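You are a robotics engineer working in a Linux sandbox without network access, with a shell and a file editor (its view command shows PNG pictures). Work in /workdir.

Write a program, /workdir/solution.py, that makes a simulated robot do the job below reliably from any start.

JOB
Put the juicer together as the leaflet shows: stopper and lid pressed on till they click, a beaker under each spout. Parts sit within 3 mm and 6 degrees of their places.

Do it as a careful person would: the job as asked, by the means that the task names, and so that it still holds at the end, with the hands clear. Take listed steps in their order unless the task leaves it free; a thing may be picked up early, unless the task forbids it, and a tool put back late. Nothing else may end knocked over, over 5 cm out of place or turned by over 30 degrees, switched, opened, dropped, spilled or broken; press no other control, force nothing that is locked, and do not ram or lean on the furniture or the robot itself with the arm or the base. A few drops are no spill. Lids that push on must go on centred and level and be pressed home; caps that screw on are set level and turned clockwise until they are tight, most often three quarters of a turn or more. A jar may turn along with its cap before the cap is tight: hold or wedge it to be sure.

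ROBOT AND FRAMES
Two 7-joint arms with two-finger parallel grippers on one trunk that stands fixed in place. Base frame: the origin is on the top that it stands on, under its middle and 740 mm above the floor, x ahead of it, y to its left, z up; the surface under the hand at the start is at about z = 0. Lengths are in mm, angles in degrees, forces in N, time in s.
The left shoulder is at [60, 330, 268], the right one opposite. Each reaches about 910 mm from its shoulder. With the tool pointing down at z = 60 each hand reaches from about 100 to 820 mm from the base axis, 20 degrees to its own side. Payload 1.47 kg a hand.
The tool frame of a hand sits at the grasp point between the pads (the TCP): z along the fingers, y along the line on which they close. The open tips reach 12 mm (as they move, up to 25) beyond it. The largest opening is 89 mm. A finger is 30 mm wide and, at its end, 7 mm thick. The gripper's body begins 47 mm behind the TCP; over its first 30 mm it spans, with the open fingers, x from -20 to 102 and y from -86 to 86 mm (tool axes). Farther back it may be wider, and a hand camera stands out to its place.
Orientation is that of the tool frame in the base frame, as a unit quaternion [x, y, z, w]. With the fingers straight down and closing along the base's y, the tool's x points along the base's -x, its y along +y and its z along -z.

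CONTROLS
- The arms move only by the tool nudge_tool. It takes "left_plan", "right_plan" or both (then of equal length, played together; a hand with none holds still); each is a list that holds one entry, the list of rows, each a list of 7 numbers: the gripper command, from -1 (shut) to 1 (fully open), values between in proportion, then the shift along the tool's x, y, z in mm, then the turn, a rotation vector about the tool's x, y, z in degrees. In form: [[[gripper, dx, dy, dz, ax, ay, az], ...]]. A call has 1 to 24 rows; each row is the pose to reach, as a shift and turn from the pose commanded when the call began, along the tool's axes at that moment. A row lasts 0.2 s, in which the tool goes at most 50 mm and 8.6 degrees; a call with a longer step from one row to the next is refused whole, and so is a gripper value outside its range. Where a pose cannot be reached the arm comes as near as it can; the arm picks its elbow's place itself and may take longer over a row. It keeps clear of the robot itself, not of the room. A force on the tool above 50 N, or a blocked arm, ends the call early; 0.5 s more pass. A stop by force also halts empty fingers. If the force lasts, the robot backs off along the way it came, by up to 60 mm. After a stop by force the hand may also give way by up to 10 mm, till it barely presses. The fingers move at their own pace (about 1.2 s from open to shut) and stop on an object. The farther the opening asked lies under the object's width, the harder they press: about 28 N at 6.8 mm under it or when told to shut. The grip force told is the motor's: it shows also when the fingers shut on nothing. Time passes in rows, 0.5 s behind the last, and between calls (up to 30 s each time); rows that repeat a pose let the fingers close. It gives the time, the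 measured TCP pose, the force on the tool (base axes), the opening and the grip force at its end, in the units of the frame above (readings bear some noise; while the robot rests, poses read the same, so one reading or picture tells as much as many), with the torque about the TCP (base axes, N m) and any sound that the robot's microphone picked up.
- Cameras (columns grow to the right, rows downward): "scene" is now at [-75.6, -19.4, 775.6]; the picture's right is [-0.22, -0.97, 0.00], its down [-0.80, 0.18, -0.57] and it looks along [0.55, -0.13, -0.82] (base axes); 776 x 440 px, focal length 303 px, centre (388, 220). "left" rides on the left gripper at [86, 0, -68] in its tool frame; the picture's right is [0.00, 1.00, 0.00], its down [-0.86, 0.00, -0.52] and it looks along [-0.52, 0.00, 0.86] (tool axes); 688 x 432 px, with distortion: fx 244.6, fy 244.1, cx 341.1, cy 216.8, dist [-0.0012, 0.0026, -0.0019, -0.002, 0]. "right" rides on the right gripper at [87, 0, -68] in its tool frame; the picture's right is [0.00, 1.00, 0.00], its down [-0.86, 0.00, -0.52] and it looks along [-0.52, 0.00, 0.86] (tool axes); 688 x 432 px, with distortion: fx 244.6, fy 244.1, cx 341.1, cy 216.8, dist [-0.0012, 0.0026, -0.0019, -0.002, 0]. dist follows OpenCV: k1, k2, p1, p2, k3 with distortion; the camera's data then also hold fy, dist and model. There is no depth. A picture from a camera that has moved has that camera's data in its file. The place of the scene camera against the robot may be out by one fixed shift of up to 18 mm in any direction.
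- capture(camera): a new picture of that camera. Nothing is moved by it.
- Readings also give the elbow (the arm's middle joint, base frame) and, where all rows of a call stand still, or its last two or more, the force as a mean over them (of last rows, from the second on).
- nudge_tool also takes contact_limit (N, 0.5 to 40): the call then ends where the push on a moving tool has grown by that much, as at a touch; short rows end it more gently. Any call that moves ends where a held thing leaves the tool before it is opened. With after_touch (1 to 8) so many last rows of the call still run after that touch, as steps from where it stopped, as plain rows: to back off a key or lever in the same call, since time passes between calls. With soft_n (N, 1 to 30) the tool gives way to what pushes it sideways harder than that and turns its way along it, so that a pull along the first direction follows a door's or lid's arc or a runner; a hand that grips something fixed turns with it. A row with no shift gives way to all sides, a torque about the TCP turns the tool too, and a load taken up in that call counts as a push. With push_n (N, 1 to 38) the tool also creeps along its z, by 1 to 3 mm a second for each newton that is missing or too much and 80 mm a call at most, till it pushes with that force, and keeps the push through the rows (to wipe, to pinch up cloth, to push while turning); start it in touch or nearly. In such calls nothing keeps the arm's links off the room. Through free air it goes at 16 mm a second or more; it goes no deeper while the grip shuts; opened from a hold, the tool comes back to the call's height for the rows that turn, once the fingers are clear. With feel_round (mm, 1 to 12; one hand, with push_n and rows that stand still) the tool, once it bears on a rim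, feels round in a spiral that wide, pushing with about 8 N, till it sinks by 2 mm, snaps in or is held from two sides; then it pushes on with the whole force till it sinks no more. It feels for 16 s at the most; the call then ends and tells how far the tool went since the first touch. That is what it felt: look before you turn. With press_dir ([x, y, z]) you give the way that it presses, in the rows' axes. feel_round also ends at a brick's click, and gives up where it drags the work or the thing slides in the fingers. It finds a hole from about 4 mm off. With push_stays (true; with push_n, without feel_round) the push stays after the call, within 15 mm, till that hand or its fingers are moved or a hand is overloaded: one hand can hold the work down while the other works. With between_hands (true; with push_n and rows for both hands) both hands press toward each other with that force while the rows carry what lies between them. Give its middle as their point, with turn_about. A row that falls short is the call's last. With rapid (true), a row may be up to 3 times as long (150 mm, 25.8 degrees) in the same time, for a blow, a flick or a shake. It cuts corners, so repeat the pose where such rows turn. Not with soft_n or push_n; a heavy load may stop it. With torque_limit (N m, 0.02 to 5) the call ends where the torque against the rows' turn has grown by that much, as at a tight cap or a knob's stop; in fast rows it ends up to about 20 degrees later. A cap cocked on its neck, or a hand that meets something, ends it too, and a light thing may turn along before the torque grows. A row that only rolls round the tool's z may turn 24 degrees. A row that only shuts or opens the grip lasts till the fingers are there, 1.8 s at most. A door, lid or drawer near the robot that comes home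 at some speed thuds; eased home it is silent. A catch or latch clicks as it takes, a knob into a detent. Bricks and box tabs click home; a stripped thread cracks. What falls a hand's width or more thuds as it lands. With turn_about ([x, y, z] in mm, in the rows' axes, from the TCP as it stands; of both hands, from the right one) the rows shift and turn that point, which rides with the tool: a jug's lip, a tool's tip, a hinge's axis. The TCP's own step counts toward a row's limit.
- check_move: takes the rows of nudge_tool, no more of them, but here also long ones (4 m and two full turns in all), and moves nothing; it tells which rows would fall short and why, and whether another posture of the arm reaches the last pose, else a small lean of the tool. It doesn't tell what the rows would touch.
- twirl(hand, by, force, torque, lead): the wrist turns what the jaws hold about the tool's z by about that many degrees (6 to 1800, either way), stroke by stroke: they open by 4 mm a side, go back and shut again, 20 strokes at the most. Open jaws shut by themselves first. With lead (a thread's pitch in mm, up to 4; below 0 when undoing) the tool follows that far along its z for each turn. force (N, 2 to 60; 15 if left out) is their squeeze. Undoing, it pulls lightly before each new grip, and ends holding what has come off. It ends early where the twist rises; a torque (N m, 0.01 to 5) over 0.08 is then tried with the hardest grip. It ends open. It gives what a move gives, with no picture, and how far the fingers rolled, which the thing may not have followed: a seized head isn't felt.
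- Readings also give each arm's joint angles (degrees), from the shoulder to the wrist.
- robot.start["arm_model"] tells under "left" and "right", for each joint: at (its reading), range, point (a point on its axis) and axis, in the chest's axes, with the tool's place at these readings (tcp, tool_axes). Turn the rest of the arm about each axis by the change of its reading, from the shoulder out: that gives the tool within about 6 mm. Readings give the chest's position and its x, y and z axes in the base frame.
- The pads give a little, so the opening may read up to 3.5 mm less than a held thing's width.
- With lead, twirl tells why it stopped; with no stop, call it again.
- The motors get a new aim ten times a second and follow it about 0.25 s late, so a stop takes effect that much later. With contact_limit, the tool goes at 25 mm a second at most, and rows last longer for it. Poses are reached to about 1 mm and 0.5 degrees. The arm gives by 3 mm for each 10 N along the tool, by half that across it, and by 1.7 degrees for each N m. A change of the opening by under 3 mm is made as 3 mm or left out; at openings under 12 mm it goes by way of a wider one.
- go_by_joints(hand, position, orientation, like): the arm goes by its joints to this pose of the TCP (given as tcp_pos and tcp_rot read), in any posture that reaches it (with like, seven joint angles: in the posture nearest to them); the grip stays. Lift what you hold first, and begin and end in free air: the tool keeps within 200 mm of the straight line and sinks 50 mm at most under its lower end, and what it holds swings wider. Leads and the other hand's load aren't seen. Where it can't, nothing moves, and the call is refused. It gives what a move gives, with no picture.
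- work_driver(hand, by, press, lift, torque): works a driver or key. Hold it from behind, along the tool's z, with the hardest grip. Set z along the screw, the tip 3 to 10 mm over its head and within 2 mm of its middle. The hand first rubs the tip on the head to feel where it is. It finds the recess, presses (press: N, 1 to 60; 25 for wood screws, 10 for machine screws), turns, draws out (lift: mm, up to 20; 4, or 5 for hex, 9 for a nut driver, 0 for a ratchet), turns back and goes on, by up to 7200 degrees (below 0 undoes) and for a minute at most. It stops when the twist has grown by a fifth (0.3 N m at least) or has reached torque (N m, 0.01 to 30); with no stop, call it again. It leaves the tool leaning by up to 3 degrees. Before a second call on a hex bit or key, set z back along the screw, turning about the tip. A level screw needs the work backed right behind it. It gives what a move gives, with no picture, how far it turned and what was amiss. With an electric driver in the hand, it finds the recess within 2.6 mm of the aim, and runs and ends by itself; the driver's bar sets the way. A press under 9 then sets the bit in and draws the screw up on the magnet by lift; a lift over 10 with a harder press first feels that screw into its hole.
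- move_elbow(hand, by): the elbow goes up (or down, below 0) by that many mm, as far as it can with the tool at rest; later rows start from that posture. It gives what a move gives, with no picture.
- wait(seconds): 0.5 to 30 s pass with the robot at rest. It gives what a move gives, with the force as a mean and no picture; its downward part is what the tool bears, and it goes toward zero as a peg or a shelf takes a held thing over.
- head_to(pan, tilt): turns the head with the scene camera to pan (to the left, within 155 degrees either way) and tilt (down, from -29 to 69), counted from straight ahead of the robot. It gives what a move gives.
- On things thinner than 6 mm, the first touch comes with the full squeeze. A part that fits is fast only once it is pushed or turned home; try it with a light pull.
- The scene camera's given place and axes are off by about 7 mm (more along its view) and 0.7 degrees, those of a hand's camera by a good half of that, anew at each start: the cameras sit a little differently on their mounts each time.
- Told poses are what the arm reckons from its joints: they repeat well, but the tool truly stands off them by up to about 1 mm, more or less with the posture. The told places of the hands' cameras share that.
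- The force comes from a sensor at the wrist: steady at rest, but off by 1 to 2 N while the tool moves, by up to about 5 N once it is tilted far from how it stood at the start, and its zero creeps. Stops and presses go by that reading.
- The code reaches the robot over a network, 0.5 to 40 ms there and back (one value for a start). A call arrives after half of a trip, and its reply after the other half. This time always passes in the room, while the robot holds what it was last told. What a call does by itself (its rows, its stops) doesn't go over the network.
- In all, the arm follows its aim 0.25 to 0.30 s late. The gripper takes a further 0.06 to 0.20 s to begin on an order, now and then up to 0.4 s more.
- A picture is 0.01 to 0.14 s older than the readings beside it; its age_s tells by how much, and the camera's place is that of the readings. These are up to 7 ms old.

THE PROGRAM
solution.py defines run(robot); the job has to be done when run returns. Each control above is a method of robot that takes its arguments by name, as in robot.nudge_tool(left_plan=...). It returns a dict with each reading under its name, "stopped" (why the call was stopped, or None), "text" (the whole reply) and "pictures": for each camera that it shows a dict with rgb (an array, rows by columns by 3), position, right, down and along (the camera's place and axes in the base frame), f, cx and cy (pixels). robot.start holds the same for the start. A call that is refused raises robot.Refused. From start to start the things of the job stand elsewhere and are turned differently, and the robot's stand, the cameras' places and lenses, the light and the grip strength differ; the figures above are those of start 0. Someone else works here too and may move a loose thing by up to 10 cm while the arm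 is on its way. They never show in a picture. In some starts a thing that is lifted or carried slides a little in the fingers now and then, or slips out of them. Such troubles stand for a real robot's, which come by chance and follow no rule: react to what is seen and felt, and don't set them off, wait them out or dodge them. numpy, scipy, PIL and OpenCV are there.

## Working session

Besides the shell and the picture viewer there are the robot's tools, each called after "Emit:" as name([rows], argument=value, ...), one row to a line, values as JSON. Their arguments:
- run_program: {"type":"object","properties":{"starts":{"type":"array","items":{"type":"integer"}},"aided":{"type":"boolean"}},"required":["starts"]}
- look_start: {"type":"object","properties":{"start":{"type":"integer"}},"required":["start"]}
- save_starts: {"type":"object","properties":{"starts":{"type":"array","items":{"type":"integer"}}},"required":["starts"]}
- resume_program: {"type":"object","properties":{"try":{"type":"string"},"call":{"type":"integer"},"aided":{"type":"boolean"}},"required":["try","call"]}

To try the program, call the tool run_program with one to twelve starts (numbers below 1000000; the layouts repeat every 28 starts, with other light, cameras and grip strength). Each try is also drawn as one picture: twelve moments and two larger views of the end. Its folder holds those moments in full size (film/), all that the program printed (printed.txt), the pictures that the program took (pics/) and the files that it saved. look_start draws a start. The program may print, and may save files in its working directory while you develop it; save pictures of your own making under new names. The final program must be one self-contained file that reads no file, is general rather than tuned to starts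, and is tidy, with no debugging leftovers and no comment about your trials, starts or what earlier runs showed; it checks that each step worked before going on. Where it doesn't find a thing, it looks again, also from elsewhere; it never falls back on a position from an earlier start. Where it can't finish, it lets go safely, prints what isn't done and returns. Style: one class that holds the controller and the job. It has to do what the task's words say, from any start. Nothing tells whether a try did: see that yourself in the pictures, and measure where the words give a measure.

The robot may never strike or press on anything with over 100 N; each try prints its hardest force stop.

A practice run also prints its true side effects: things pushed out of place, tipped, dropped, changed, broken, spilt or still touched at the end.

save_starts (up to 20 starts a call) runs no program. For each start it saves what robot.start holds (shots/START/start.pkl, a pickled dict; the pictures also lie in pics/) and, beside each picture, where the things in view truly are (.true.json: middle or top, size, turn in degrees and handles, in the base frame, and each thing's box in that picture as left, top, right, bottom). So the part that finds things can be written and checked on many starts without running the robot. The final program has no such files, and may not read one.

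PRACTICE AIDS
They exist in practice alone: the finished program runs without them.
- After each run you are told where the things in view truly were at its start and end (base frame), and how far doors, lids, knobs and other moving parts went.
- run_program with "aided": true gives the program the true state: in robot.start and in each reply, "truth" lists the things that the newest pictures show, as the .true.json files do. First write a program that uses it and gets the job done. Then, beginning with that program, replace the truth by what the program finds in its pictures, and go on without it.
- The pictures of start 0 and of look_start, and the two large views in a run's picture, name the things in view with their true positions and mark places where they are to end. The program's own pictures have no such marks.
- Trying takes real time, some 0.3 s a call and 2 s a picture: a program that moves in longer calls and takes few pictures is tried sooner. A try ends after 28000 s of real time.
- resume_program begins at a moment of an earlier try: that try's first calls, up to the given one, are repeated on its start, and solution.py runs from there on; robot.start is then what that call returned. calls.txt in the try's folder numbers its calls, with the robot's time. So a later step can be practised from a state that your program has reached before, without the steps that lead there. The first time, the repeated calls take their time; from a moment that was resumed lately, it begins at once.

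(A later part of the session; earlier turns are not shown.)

```bash
cd /workdir && cat src/c_vis.py
```

```text
# ---------------------------------------------------------------- pictures

def project(picture, camera, points):
    """Pixels of points; far outside the picture for what lies behind the camera."""
    local = (points - camera[:3, 3]) @ camera[:3, :3]
    depth = np.maximum(local[..., 2], 1e-3)
    x, y = np.clip(local[..., 0] / depth, -2, 2), np.clip(local[..., 1] / depth, -2, 2)
    k1, k2, p1, p2 = picture.dist[:4]
    r = x * x + y * y
    gain = 1 + k1 * r + k2 * r * r
    return np.stack([x * gain + 2 * p1 * x * y + p2 * (r + 2 * x * x),
                     y * gain + 2 * p2 * x * y + p1 * (r + 2 * y * y)], -1) * picture.focal + picture.centre


def sample(image, pixels, how=cv2.INTER_LINEAR):
    """Values of an image at a 1-D or 2-D array of pixels; zero outside. Bytes count from zero to one."""
    grid = np.asarray(pixels, np.float32)
    if grid.size == 0:
        return np.zeros(grid.shape[:-1] + image.shape[2:], np.float32)
    values = cv2.remap(image, grid if grid.ndim == 3 else grid[None], None, how)
    values = values / np.float32(255) if image.dtype == np.uint8 else values
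    return values if grid.ndim == 3 else values[0]


def edge_field(image, floor):
    """Per pixel cos and sin of twice the edge normal's angle, near length one wherever an edge is."""
    gx, gy = (cv2.Sobel(image, cv2.CV_32F, *d, scale=1 / 8) for d in ((1, 0), (0, 1)))
    xx, yy, xy = (gx * gx).sum(2), (gy * gy).sum(2), (gx * gy).sum(2)
    return np.dstack([xx - yy, 2 * xy]) / (xx + yy + floor ** 2)[..., None]


def table_colour(pictures):
    """The table's colour as a camera gives it: that of most of the ground ahead of the robot."""
    ground = np.mgrid[120:460:10, -700:400:10, 0:1].reshape(3, -1).T
    pixels = []
    for picture in pictures:
        where = project(picture, camera_of(picture), ground)
        pixels.append(sample(picture.image, where[sample(picture.free, where) > 0.9]))
    pixels = np.vstack(pixels) + 8
    tint = np.log(pixels[:, ::2] / pixels[:, 1:2])
    alike = norm(tint - np.median(tint, 0)) < 0.04
    return np.percentile(pixels[alike], 65, axis=0) - 8


def colour_maps(image, table):
    """How much each pixel looks like each of the COLOURS, judged against the table's own colour."""
    r, g, b = np.moveaxis(np.log((image + 8) / (table + 8)), 2, 0).astype(np.float32)
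    glare = np.float32(9) * (image[..., 0] > 249)          # where red is cut off, it may be anything higher
    measures = (g, g), (r - g + glare, r - g), (b - g, b - g)
    return {name: np.min([np.uint8(255 * np.clip(0.5 + np.minimum(most - low, high - least) / soft, 0, 1))
                          for (most, least), (low, high), soft in zip(measures, limits, (0.2, 0.04, 0.04))], 0)
            for name, limits in COLOURS.items()}


def develop(shot, hand, tool, gap, mount):
    """A picture with all that is needed to measure in it."""
    told = pose(shot['position'])
    told[:3, :3] = Rotation.from_matrix(np.array([shot['right'], shot['down'], shot['along']]).T).as_matrix()
    image = cv2.GaussianBlur(np.asarray(shot['rgb'], np.float32), (0, 0), 0.7)
    picture = Record(hand=hand, tool=tool, told=told, mount=mount, jitter=body(pose(), JITTER), image=image,
                     field=edge_field(image, 2.5), focal=np.array([shot['f'], shot.get('fy', shot['f'])]),
                     centre=np.array([shot['cx'], shot['cy']]), dist=shot.get('dist', [0] * 4))
    picture.fingers = np.add(finger_boxes(gap), [-1.5, 1.5] * 3)
    picture.frame = np.zeros(image.shape[:2], np.uint8)
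    picture.frame[3:-18, 3:-3] = 255
    picture.free = picture.frame.copy()
    for box in picture.fingers:
        pixels = project(picture, camera_of(picture), carry(tool, corners(box)))
        cv2.fillConvexPoly(picture.free, cv2.convexHull(pixels.astype(np.int32)), 0)
    return picture


def camera_of(picture):
    return picture.told @ picture.mount.pose @ picture.jitter.pose


# ---------------------------------------------------------------- outlines

def body(frame, spread, kind=None):
    """Something whose pose is measured."""
    thing = Record(kind=kind, pose=frame, grip=GRIPS.get(kind), riders=[], edges=None, pressed=False, clicked=False)
    believe(thing, frame, spread)
    return thing


def without(things, *some):
    return [thing for thing in things if not any(thing is other for other in some)]


def put(thing, frame):
    """Moves a thing in thought, with all that rides on it."""
    for rider in thing.riders:
        rider.pose = frame @ inverse(thing.pose) @ rider.pose
    thing.pose = frame.copy()


def believe(thing, frame, spread, about=np.eye(4)):
    """Sets where a thing is thought to be, and how far off that may be in a frame of its own."""
    axes, origin = about[:3, :3].T, about[:3, 3]
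    change = np.block([[axes, axes @ np.radians(np.cross(np.eye(3), origin)).T], [0 * axes, axes]])
    put(thing, frame)
    thing.prior = thing.pose
    thing.certainty = change.T @ np.diag(np.array(spread, float) ** -2) @ change
    if thing.kind in GRIPS and thing.kind not in PERIOD:
        thing.certainty[5, 5] += 100


def stand(thing, frame, spread):
    """The same, with the doubt given in the base's axes about the thing's middle."""
    believe(thing, frame, spread, level_axes(frame, middle(thing.kind, frame)))


def outline(kind, eye):
    """Points, tangents and lengths along all edges of a part that an eye might see, in the part's frame."""
    shape = SHAPES[kind]
    pieces = []
    for x, y, radius, z in shape.rings:
        points = circle(radius, z, x, y, int(np.clip(radius * 1.2, 20, 72)))
        pieces.append((points, (np.roll(points, 1, 0) - np.roll(points, -1, 0)) / 2))
    lines = list(shape.lines)
    for x, y, r0, z0, r1, z1 in shape.walls:
        if abs(z1 - z0) > 9:
            facing = (r0 + (r1 - r0) * (eye[2] - z0) / (z1 - z0)) / np.hypot(eye[0] - x, eye[1] - y)
            for side in (-1, 1) if abs(facing) < 1 else ():
                angle = np.arctan2(eye[1] - y, eye[0] - x) + side * np.arccos(facing)
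                lines.append([(x + r * np.cos(angle), y + r * np.sin(angle), z) for r, z in ((r0, z0), (r1, z1))])
    for start, end in np.array(lines, float).reshape(-1, 2, 3):
        count = int(np.clip(norm(end - start) / 4, 2, 12))
        step = (end - start) / count
        pieces.append((start + np.outer(np.arange(count) + 0.5, step), np.tile(step, (count, 1))))
    return tuple(np.vstack(column) for column in zip(*pieces))


def behind_boxes(boxes, points, eye):
    """Whether any of some boxes stands between points and an eye."""
    boxes, ray = np.reshape(boxes, (-1, 1, 6)), eye - points + 1e-9
    near, far = np.sort([(boxes[..., i::2] - points) / ray for i in (0, 1)], 0)
    return (far.min(2) > np.maximum(near.max(2), 0)).any(0)


def hidden(kind, points, eye):
    """Whether a part stands between points and an eye, all in the part's frame."""
    shape = SHAPES[kind]
    ray = (eye - points) / norm(eye - points)[:, None]
    start = points + 1.5 * ray
    x, y, r0, z0, r1, z1 = np.reshape(shape.walls, (-1, 6)).T[:, :, None]
    slope = (r1 - r0) / np.where(z1 == z0, 1e-3, z1 - z0)
    px, py = start[:, 0] - x, start[:, 1] - y
    radius, growth = r0 + slope * (start[:, 2] - z0), slope * ray[:, 2]
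    a = ray[:, 0] ** 2 + ray[:, 1] ** 2 - growth ** 2
    b = px * ray[:, 0] + py * ray[:, 1] - radius * growth
    blocked = behind_boxes(shape.boxes, start, eye)
    with np.errstate(all='ignore'):
        root = np.sqrt(b * b - a * (px * px + py * py - radius ** 2))
        for reach in ((root - b) / a, (-root - b) / a):
            share = (start[:, 2] + reach * ray[:, 2] - z0) / np.where(z1 == z0, 1e-3, z1 - z0)
            blocked |= ((reach > 0) & (share >= 0) & (share <= 1)).any(0)
    return blocked


def screened(points, eye, things):
    """Whether any of some things stands between points and an eye."""
    blocked, centre = np.zeros(len(points), bool), points.sum(0) / max(len(points), 1)
    for thing in things:
        if not blocked.all() and norm(np.cross(thing.pose[:3, 3] - eye, centre - eye)) < 300 * norm(centre - eye):
            back = inverse(thing.pose)
            blocked[~blocked] = hidden(thing.kind, carry(back, points[~blocked]), carry(back, eye[None])[0])
    return blocked


def in_sight(picture, thing, points, others):
    """Which points of a thing show in a picture."""
    if thing.kind == 'fingers':
        return np.ones(len(points), bool)
    camera = camera_of(picture)
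    world = carry(thing.pose, points)
    eye, back = camera[:3, 3], inverse(picture.tool)
    seen = sample(picture.frame, project(picture, camera, world)) > 0.9
    seen &= ~behind_boxes(picture.fingers, carry(back, world), carry(back, eye[None])[0])
    seen[seen] = ~screened(world[seen], eye, [thing] + without(others, thing))
    return seen


def edges_in_sight(picture, thing, others):
    """The edge pieces of a thing and its riders that show in a picture, in the thing's frame."""
    if thing.edges:
        return thing.edges
    pieces = []
    for member in [thing] + thing.riders:
        points, steps = outline(member.kind, (inverse(member.pose) @ camera_of(picture))[:3, 3])
        seen, place = in_sight(picture, member, points, others), inverse(thing.pose) @ member.pose
        pieces.append((carry(place, points[seen]), steps[seen] @ place[:3, :3].T))
    return tuple(np.vstack(column) for column in zip(*pieces))


def trace(picture, frame, points, steps):
    """Pixels, normals and pixel lengths of edge pieces for one pose or several."""
    camera = camera_of(picture)
    pixels = project(picture, camera, carry(frame, points))
    along = project(picture, camera, carry(frame, points + 0.1 * steps)) - pixels
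    length = norm(along) + 1e-9
    return pixels, along[..., ::-1] * [-1, 1] / length[..., None], 10 * length


def aligned(picture, pixels, normals):
    """From -1 to 1: whether the picture has an edge across these normals."""
    field = sample(picture.field, pixels)
    return field[..., 0] * (2 * normals[..., 0] ** 2 - 1) + field[..., 1] * 2 * normals.prod(-1)


def agreement(picture, thing, others, frames):
    """How well a thing's edges and colours would fit a picture at each of several poses near its own.

    The fit runs up to one. With it comes the length of edge, in pixels, that it is judged by.
    """
    points, steps = edges_in_sight(picture, thing, others)
    if len(points) < 8:
        return np.zeros(len(frames)), 0
    pixels, normals, length = trace(picture, frames, points, steps)
    length = np.minimum(length.mean(0), 6)
    edges = aligned(picture, pixels, normals) @ length / length.sum()
    colours = [np.ones((len(frames), 1))]
    if thing.kind in SOLIDS and not thing.riders and carry(thing.pose, part_points(thing.kind))[:, 2].min() < 4:
        for name, spots in SHAPES[thing.kind].flanks if has_fallen(thing) else SHAPES[thing.kind].spots:
            spots = carry(frames, spots[in_sight(picture, thing, spots, others)])
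            colours.append(sample(picture.colours[name], project(picture, camera_of(picture), spots)))
    return edges * (0.4 + 0.6 * np.hstack(colours).mean(1)), length.sum()


def fits(pictures, thing, others, frames):
    """The same for several pictures; those that show much of the thing count most."""
    total, weights = np.zeros(len(frames)), 1e-6
    for picture in pictures:
        fit, weight = agreement(picture, thing, others, frames)
        total, weights = total + fit * weight ** 2, weights + weight ** 2
    return total / weights, np.sqrt(weights)


def fit_of(pictures, thing, others):
    return fits(pictures, thing, others, thing.pose[None])[0][0]


def silhouette_fit(pictures, thing, others):
    """The share that a small part's silhouette and the patch of its colour have in common, in some pictures."""
    common, either, centre = 0, 1e-9, middle(thing.kind, thing.pose)
    for picture in pictures:
        camera = camera_of(picture)
        eye, far = camera[:3, 3], norm(centre - camera[:3, 3])
        points = centre + np.mgrid[-28:28:40j, -28:28:40j].reshape(2, -1).T @ camera[:3, :2].T
        before, behind = (points + (points - eye) * depth / far for depth in (-15, 25))
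        pixels = project(picture, camera, points)
        seen = sample(picture.free, pixels) * ~screened(before, eye, without(others, thing)) / far ** 2
        shown = screened(behind, eye, [thing]), sample(picture.colours[MARKS[thing.kind][2]], pixels)
        common, either = common + seen @ np.min(shown, 0), either + seen @ np.max(shown, 0)
    return common / either


def judge(pictures, thing, others):
    """The fit by which the ways that a part may stand or lie are compared. The stopper is too small for its edges."""
    fit = fit_of(pictures, thing, others)
    return 0.3 * fit + 1.75 * (silhouette_fit(pictures, thing, others) - 0.5) if thing.kind == 'stopper' else fit


def best_shift(pictures, thing, others, roam):
    """The thing's pose, shifted level by up to some mm to where it fits pictures best; the fit; its weight."""
    frames = upright(*np.mgrid[-roam:roam:11j, -roam:roam:11j].reshape(2, -1)) @ thing.pose
    fit, weight = fits(pictures, thing, others, frames)
    return frames[fit.argmax()], fit.max(), weight


def turn_fits(picture, thing, others):
    """Turns of a thing about its axis, all round, and how much speaks for each: what is hidden does not."""
    yaws, others = np.arange(0, PERIOD[thing.kind], 2.5), without(others, thing)
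    frames, tint = thing.pose @ upright(yaw=yaws), []
    fit, length = zip(*(agreement(picture, body(some[3], STANDING, thing.kind), others, some)
                        for some in in_lots(frames, 6)))
    for name, spots in SHAPES[thing.kind].spots:
        pixels = project(picture, camera_of(picture), carry(frames, spots))
        tint.append(((sample(picture.colours[name], pixels) - 0.5) * sample(picture.free, pixels)).mean(1))
    return yaws, (np.hstack(fit) - 0.15) * np.repeat(length, 6) + 0.5 * np.mean(length) * np.mean(tint, 0)


def match(picture, thing, others, reach):
    """Pairs the thing's edges with the picture's, within some pixels."""
    points, steps = edges_in_sight(picture, thing, others)
    pixels, normals, length = trace(picture, thing.pose, points, steps)
    offsets = np.arange(-reach - 1, reach + 1.1, 0.25)
    values = sample(picture.image, pixels[:, None] + normals[:, None] * offsets[:, None], cv2.INTER_CUBIC)
    slope, offsets = norm(values[:, 4:] - values[:, :-4]), offsets[3:-3]
    before, here, after = slope[:, :-2], slope[:, 1:-1], slope[:, 2:]
    merit = (here >= before) * (here > after) * (here > 3) * here / (here + 12) * np.exp(-(offsets / reach) ** 2)
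    best = np.arange(len(points)), merit.argmax(1)
    bend = np.minimum(before[best] - 2 * here[best] + after[best], -1e-6)
    offset = offsets[best[1]] + np.clip(0.125 * (before[best] - after[best]) / bend, -0.25, 0.25)
    found = pixels + normals * offset[:, None]
    weight = (merit[best] > 0) * np.maximum(aligned(picture, found, normals), 0) ** 2 * np.minimum(length / 6, 1)
< truncated lines 298-327 >
...points)
            error = ((project(picture, camera, world) - found) * normals).sum(1)
            local = (world - camera[:3, 3]) @ camera[:3, :3]
            pulls = normals * picture.focal / local[:, 2:]
            pulls = np.c_[pulls, -(pulls * local[:, :2]).sum(1) / local[:, 2]] @ camera[:3, :3].T
            rows, index = levers(thing.pose, world, pulls), slot[id(thing)]
            if cameras:
                rows = np.hstack([rows, np.tile(-levers(camera, world, pulls), 2)])
                index = np.r_[index, slot[id(picture.mount)], slot[id(picture.jitter)]]
            weighted = rows.T * weight / (1 + (3 * error / reach) ** 2)
            normal[np.ix_(index, index)] += weighted @ rows
            push[index] -= weighted @ error
        doubt = inverse(normal)
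        for thing, step in zip(moving, (doubt @ push).reshape(-1, 2, 3)):
            put(thing, thing.pose @ pose(*step))
    return {key: inverse(doubt[np.ix_(index, index)]) for key, index in slot.items()}


def refine(sightings, others=(), reaches=(3, 2, 1.5), cameras=False):
    """Fits things to pictures, given as (picture, thing). What is learnt about the cameras is kept."""
    for reach in reaches:
        pairs = [(picture, thing, match(picture, thing, others, reach)) for picture, thing in sightings]
        certainty = adjust(pairs, reach, cameras)
    for picture, _ in sightings if cameras else ():
        picture.mount.prior, picture.mount.certainty = picture.mount.pose, certainty[id(picture.mount)]


def hunt(pictures, thing, others, frame, spread, about, count=800):
    """Finds a thing that may be well off a pose, by trying many poses round and between the best. Gives the fit."""
    random, moves = np.random.default_rng(0), np.zeros((1, 6))
    put(thing, frame)
    for scale in (1.3, 0.5, 0.25, 0.12, 0.06, 0.03):
        first, second = moves[random.integers(len(moves), size=(2, count))]
        tried = first + (second - first) * random.normal(0, 0.7, (count, 1))
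        moves = np.vstack([moves, tried + random.normal(0, scale, (count, 6)) * spread])
        frames = frame @ about @ pose(moves[:, :3], moves[:, 3:]) @ inverse(about)
        order = np.argsort(-fits(pictures, thing, others, frames)[0] + 0.004 * ((moves / spread) ** 2).sum(1))
        moves = moves[order[:30]]
        put(thing, frames[order[0]])
    believe(thing, thing.pose, np.multiply(spread, 0.5), about)
    refine([(picture, thing) for picture in pictures], others, (2, 1.5))
    return fit_of(pictures, thing, others)


def turn_by_tab(pictures, thing):
    """Turns a lid till its red tab is where pictures show it."""
    if thing.kind == 'lid':
        frames = thing.pose @ upright(y=-14) @ upright(yaw=np.arange(-12, 12.1, 0.2)) @ upright(y=14)
        tab = carry(frames, np.mgrid[-4.5:4.5:7j, 68:74:3j, 22:23].reshape(3, -1).T)
        red = np.mean([sample(picture.colours['red'], project(picture, camera_of(picture), tab)).mean(1)
                       for picture in pictures], 0)
        if red.max() > 0.5 / len(pictures):
            put(thing, frames[int(np.median(np.flatnonzero(red > 0.9 * red.max())))])
            thing.prior = thing.pose


def set_true(pictures):
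    """Finds how a camera sits on its hand from the open fingers in its pictures."""
    still = Record(**vars(pictures[0]))
    still.image = np.median([picture.image for picture in pictures], 0).astype(np.float32)
    still.field, still.jitter = edge_field(still.image, 6), body(pose(), [0.001] * 6)
    fingers = body(still.tool, FINGERS, 'fingers')
    shifts = pose(np.mgrid[-12:12:25j, -12:12:25j, -16:16:17j].reshape(3, -1).T)
    fit, _ = agreement(still, fingers, [], still.told @ inverse(shifts) @ inverse(still.told) @ still.tool)
    still.mount.pose = shifts[fit.argmax()]
    refine([(still, fingers)], reaches=(4, 3, 2), cameras=True)


# ---------------------------------------------------------------- finding parts

def mark_map(picture, kind, xs, ys):
    """On a level grid: how much a picture shows the mark of a part, and what that counts for."""
    height, radius, colour, spot = MARKS[kind]
    step, camera = xs[1] - xs[0], camera_of(picture)
    grid = np.stack(np.broadcast_arrays(xs[:, None], ys, float(height)), -1)
    pixels = project(picture, camera, grid)
    free = sample(picture.free, pixels)
    field = edge_field(sample(picture.image, pixels), 2.5) * free[..., None]
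    span = int(radius / step) + 4
    across, along = np.mgrid[-span:span + 1, -span:span + 1] * step
    angle = 2 * np.arctan2(across, along)

    def round_about(values, ring, factor=1):
        kernel = np.exp(-((np.hypot(across, along) - ring) / step) ** 2)
        return cv2.filter2D(values, -1, kernel * factor / kernel.sum(), borderType=cv2.BORDER_CONSTANT)

    seen = round_about(free, radius)
    edges = round_about(field[..., 0], radius, np.cos(angle)) + round_about(field[..., 1], radius, np.sin(angle))
    tint = round_about(sample(picture.colours[colour], pixels) * free, spot) / np.maximum(round_about(free, spot), 0.5)
    nearness = np.minimum(400 / norm(grid - camera[:3, 3]), 1.3)
    return np.maximum(edges, 0) / np.maximum(seen, 0.5) * tint, np.maximum(2 * seen - 1, 0) * nearness ** 4


def spot(pictures, kind, area, count):
    """The likeliest places of a part in an area (x from, to, y from, to)."""
    xs, ys = np.arange(area[0], area[1], 2.0), np.arange(area[2], area[3], 2.0)
    total, weight = np.zeros((2, len(xs), len(ys)))
    for picture in pictures:
        near = abs(ys - picture.told[1, 3]) < 560
        if near.sum() > 20:
            score, counts = mark_map(picture, kind, xs, ys[near])
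            total[:, near] += counts * cv2.GaussianBlur(cv2.dilate(score, np.ones((3, 3))), (0, 0), 1)
            weight[:, near] += counts
    score = total / (weight + 0.25)
    peaks = np.argwhere((score == ndimage.maximum_filter(score, 15)) & (score > max(0.03, 0.25 * score.max())))
    return [(xs[i], ys[j]) for i, j in sorted(peaks, key=lambda peak: -score[tuple(peak)])[:count]]


def size_up(pictures, kind, x, y, others):
    """A part stood at a place and turned to fit the best pictures of it, with its fit and those sightings."""
    thing = body(upright(x, y), STANDING, kind)
    near = [picture for picture in pictures if norm(picture.told[:3, 3] - [x, y, 0]) < 720]
    tried = [(picture, *best_shift([picture], thing, others, 7)) for picture in near]
    tried = [(picture, body(frame, STANDING, kind), weight) for picture, frame, _, weight in tried if weight > 25]
    tried.sort(key=lambda entry: -entry[2])
    yaw, thing.fit, thing.views = 0, 0, []
    if kind in PERIOD and tried:
        yaws, fit = np.mean([turn_fits(picture, view, others) for picture, view, _ in tried[:4]], 0)
        yaw = yaws[fit.argmax()]
    total = 1e-6
    for picture, view, _ in tried:
        view.pose = view.prior @ upright(yaw=yaw)
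        view.pose, fit, weight = best_shift([picture], view, others, 3)
        thing.views.append((picture, view, fit))
        thing.fit, total = thing.fit + fit * weight ** 2, total + weight ** 2
    thing.fit /= total
    believe(thing, upright(x, y, 0, yaw), STANDING)
    return thing


def settle(things, others, cameras):
    """Fits newly spotted things to all the pictures in which they showed well, and judges each anew."""
    good = [(picture, thing, view) for thing in things for picture, view, fit in thing.views if fit >= 0.6 * thing.fit]
    if good:
        pairs = [(picture, thing, match(picture, view, without(others, thing), 2)) for picture, thing, view in good]
        adjust(pairs, 15, cameras)
        adjust(pairs, 4, cameras)
        refine([(picture, thing) for picture, thing, _ in good], others, (2, 1.5), cameras)
    for thing in things:
        thing.fit = judge([picture for picture, _, _ in thing.views], thing, others)


def size_up_holder(pictures, place, others):
    pictures = [picture for picture in pictures if norm(picture.told[:2, 3] - place) < 600]
    thing = body(upright(*place), STANDING, 'holder')
    thing.fit = hunt(pictures, thing, others, thing.pose, (6, 6, 0.01, 0.01, 0.01, 25), pose(), 300)
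    return thing


def sheet_fit(pictures, frames, inset):
    """For leaflets standing at some poses: how much whiter it is some mm inside their edges than outside."""
    rims = [np.vstack([streak((0, step - 210, step), (0, 210 - step, step), 12)]
                      + [streak((0, side * (210 - step), 20), (0, side * (210 - step), 280), 8) for side in (-1, 1)])
            for step in (inset, -inset)]
    rims = [carry(frames.reshape(-1, 4, 4) @ LEANING, rim) for rim in rims]
    total, seen = 0, 1
    for picture in pictures:
        inner, outer = (project(picture, camera_of(picture), rim) for rim in rims)
        free, white = sample(picture.free, inner) * sample(picture.free, outer), picture.colours['white']
        total, seen = total + (free * (sample(white, inner) - sample(white, outer))).sum(1), seen + free.sum(1)
    return (total / seen).reshape(frames.shape[:-2])


def find_leaflets(pictures):
    """The sheets that lean at the back of the table."""
    frames, leaflets = upright(*np.mgrid[400:620:8, -800:800:8]), []
    fit = sheet_fit(pictures, frames, 8)
    for frame in frames[1:][((fit == ndimage.maximum_filter(fit, 60)) & (fit > 0.25))[1:]]:
        for inset in (5, 3, 2):
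            near = frame @ upright(*inset * np.mgrid[-2:2:9j, -2:2:9j, 0:1, -0.6:0.6:7j].reshape(4, -1))
            frame = near[sheet_fit(pictures, near, inset).argmax()]
        leaflets.append(body(frame @ LEANING, KNOWN, 'leaflet'))
    return leaflets


def strays(pictures, kind, heights, things):
    """Places where the map has bare table but all pictures show something of a part's size, the likeliest first."""
    radius, colour = MARKS[kind][1:3]
    ground = np.moveaxis(np.mgrid[tuple(slice(axis.start, axis.stop, 5) for axis in GROUND)], 0, -1)
    views, covered, tinted = 0, 0, 0
    for picture in pictures:
        camera = camera_of(picture)
        pixels = project(picture, camera, np.dstack([ground, np.full(ground.shape[:2], min(radius, 30))]))
        seen = (sample(picture.free, pixels) > 0.9) & (norm(ground - camera[:2, 3]) < 1.6 * camera[2, 3])
        views, covered = views + seen, covered + seen * (1 - sample(picture.colours['table'], pixels))
        tinted = tinted + seen * sample(picture.colours[colour], pixels)
    bare = np.kron((heights == 0) & ~footprints(things, 3), np.ones((2, 2))) * (views >= 2)
    filled = bare * np.clip(3 * covered / np.maximum(views, 1) - 2, 0, 1)
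    inner, outer, tint = (ndimage.gaussian_filter(values, radius / share) for values, share in (
        (filled, 8), (filled, 4), (filled * tinted / np.maximum(views, 1), 8)))
    score = (inner - outer) * (0.4 + tint)
    peaks = np.argwhere((score == ndimage.maximum_filter(score, 9)) & (score > max(0.01, 0.2 * score.max())))
    return [ground[tuple(peak)] for peak in sorted(peaks, key=lambda peak: -score[tuple(peak)])]


def credit(pictures, thing, others):
    """The fit of a part that has fallen, which counts less where the pictures show little of it."""
    _, weight = fits(pictures, thing, others, thing.pose[None])
    return judge(pictures, thing, others) * min(weight / MARKS[thing.kind][1] / 4.5, 1)


def size_up_lying(pictures, kind, place, others):
    """A round part laid at a place in the way that fits the pictures best."""
    tried, radius = [], MARKS[kind][1]
    for rest in lying_poses(kind):
        for yaw in range(0, 360 if tilt_of(rest) < 170 else 1, 8):
            thing = body(upright(*place, 0, yaw) @ rest, STANDING, kind)
            thing.pose, fit, weight = best_shift(pictures, thing, others, min(radius / 1.5, 15))
            thing.fit = fit * min(weight / radius / 4.5, 1)
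            tried.append(thing)
    tried = sorted(tried, key=lambda thing: -thing.fit)[:6]
    for thing in tried:
        about = level_axes(thing.pose, middle(kind, thing.pose))
        hunt(pictures, thing, others, thing.pose, np.multiply(STANDING, 0.4), about, 150)
        thing.fit = credit(pictures, thing, others)
    return max(tried, key=lambda thing: thing.fit)


def size_up_leaning(pictures, kind, place, others):
    """The same for the bowl or the lid, whose cup touches the table at any slant. The search begins in a blur."""
    blurred = [Record(**vars(picture)) for picture in pictures]
    for picture in blurred:
        picture.field = edge_field(cv2.GaussianBlur(picture.image, (0, 0), 2), 1.5)
    tried, centre, cup = [], upright(z=29), np.vstack([circle(60, 0), circle(60, 56)])
    for tilt in range(11, 180, 12):
        for yaw in np.arange(0, 360, 12 / np.sin(np.radians(tilt))):
            frame = upright(*place, 0, yaw) @ pose(turn=(tilt, 0, 0)) @ inverse(centre)
            thing = body(raised(frame, -carry(frame, cup)[:, 2].min()), STANDING, kind)
            thing.pose, fit, weight = best_shift(blurred, thing, others, 42)
            thing.fit = fit * min(weight / 270, 1)
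            tried.append(thing)
    tried = sorted(tried, key=lambda thing: -thing.fit)[:10]
    for thing in tried:
        hunt(blurred, thing, others, thing.pose, np.full(6, 4.5), centre, 150)
        yaws, fit = np.mean([turn_fits(picture, thing, others) for picture in pictures], 0)
        hunt(pictures, thing, others, thing.pose @ upright(yaw=yaws[fit.argmax()]), np.full(6, 3), centre, 200)
        thing.fit = credit(pictures, thing, others)
    return max(tried, key=lambda thing: thing.fit)


def footprints(things, margin):
    """The cells of the map that things stand on, or nearly."""
    ground = np.moveaxis(np.mgrid[GROUND], 0, -1)
    points = np.stack([np.dstack([ground, np.full(ground.shape[:2], z)]) for z in (5, 25, 55)])
    return np.any([ndimage.binary_fill_holes(distance(points, thing.kind, thing.pose).min(0) < margin)
                   for thing in things], 0)


def carve(heights, picture):
    """Lowers a map of how high things may stand to where a camera saw the bare table past them."""
    grid, camera = np.moveaxis(np.mgrid[GROUND], 0, -1), camera_of(picture)
    bare = cv2.erode(cv2.medianBlur(picture.colours['table'], 3) & picture.free, np.ones((3, 3)))
    for z in range(0, CLUTTER_TOP, 10):
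        near = norm(grid - camera[:2, 3]) < 1.6 * (camera[2, 3] - z)
        pixels = project(picture, camera, np.dstack([grid, np.full(heights.shape, z)]))
        heights[near & (heights > z) & (sample(bare, pixels) > 0.5)] = z


def clutter_room(heights):
    """The distance from the clutter on a map, on a grid of 10 mm; below zero inside."""
    tops = ndimage.grey_dilation(ndimage.median_filter(heights, 3), 3)
    free = np.arange(0, 400, 10) > np.where(tops > 0, np.minimum(tops + 20, CLUTTER_TOP), -1)[..., None]
    inside = np.maximum(ndimage.distance_transform_edt(~free) - 1, 0)
    return (10 * (ndimage.distance_transform_edt(free) - inside)).astype(np.float32)
```

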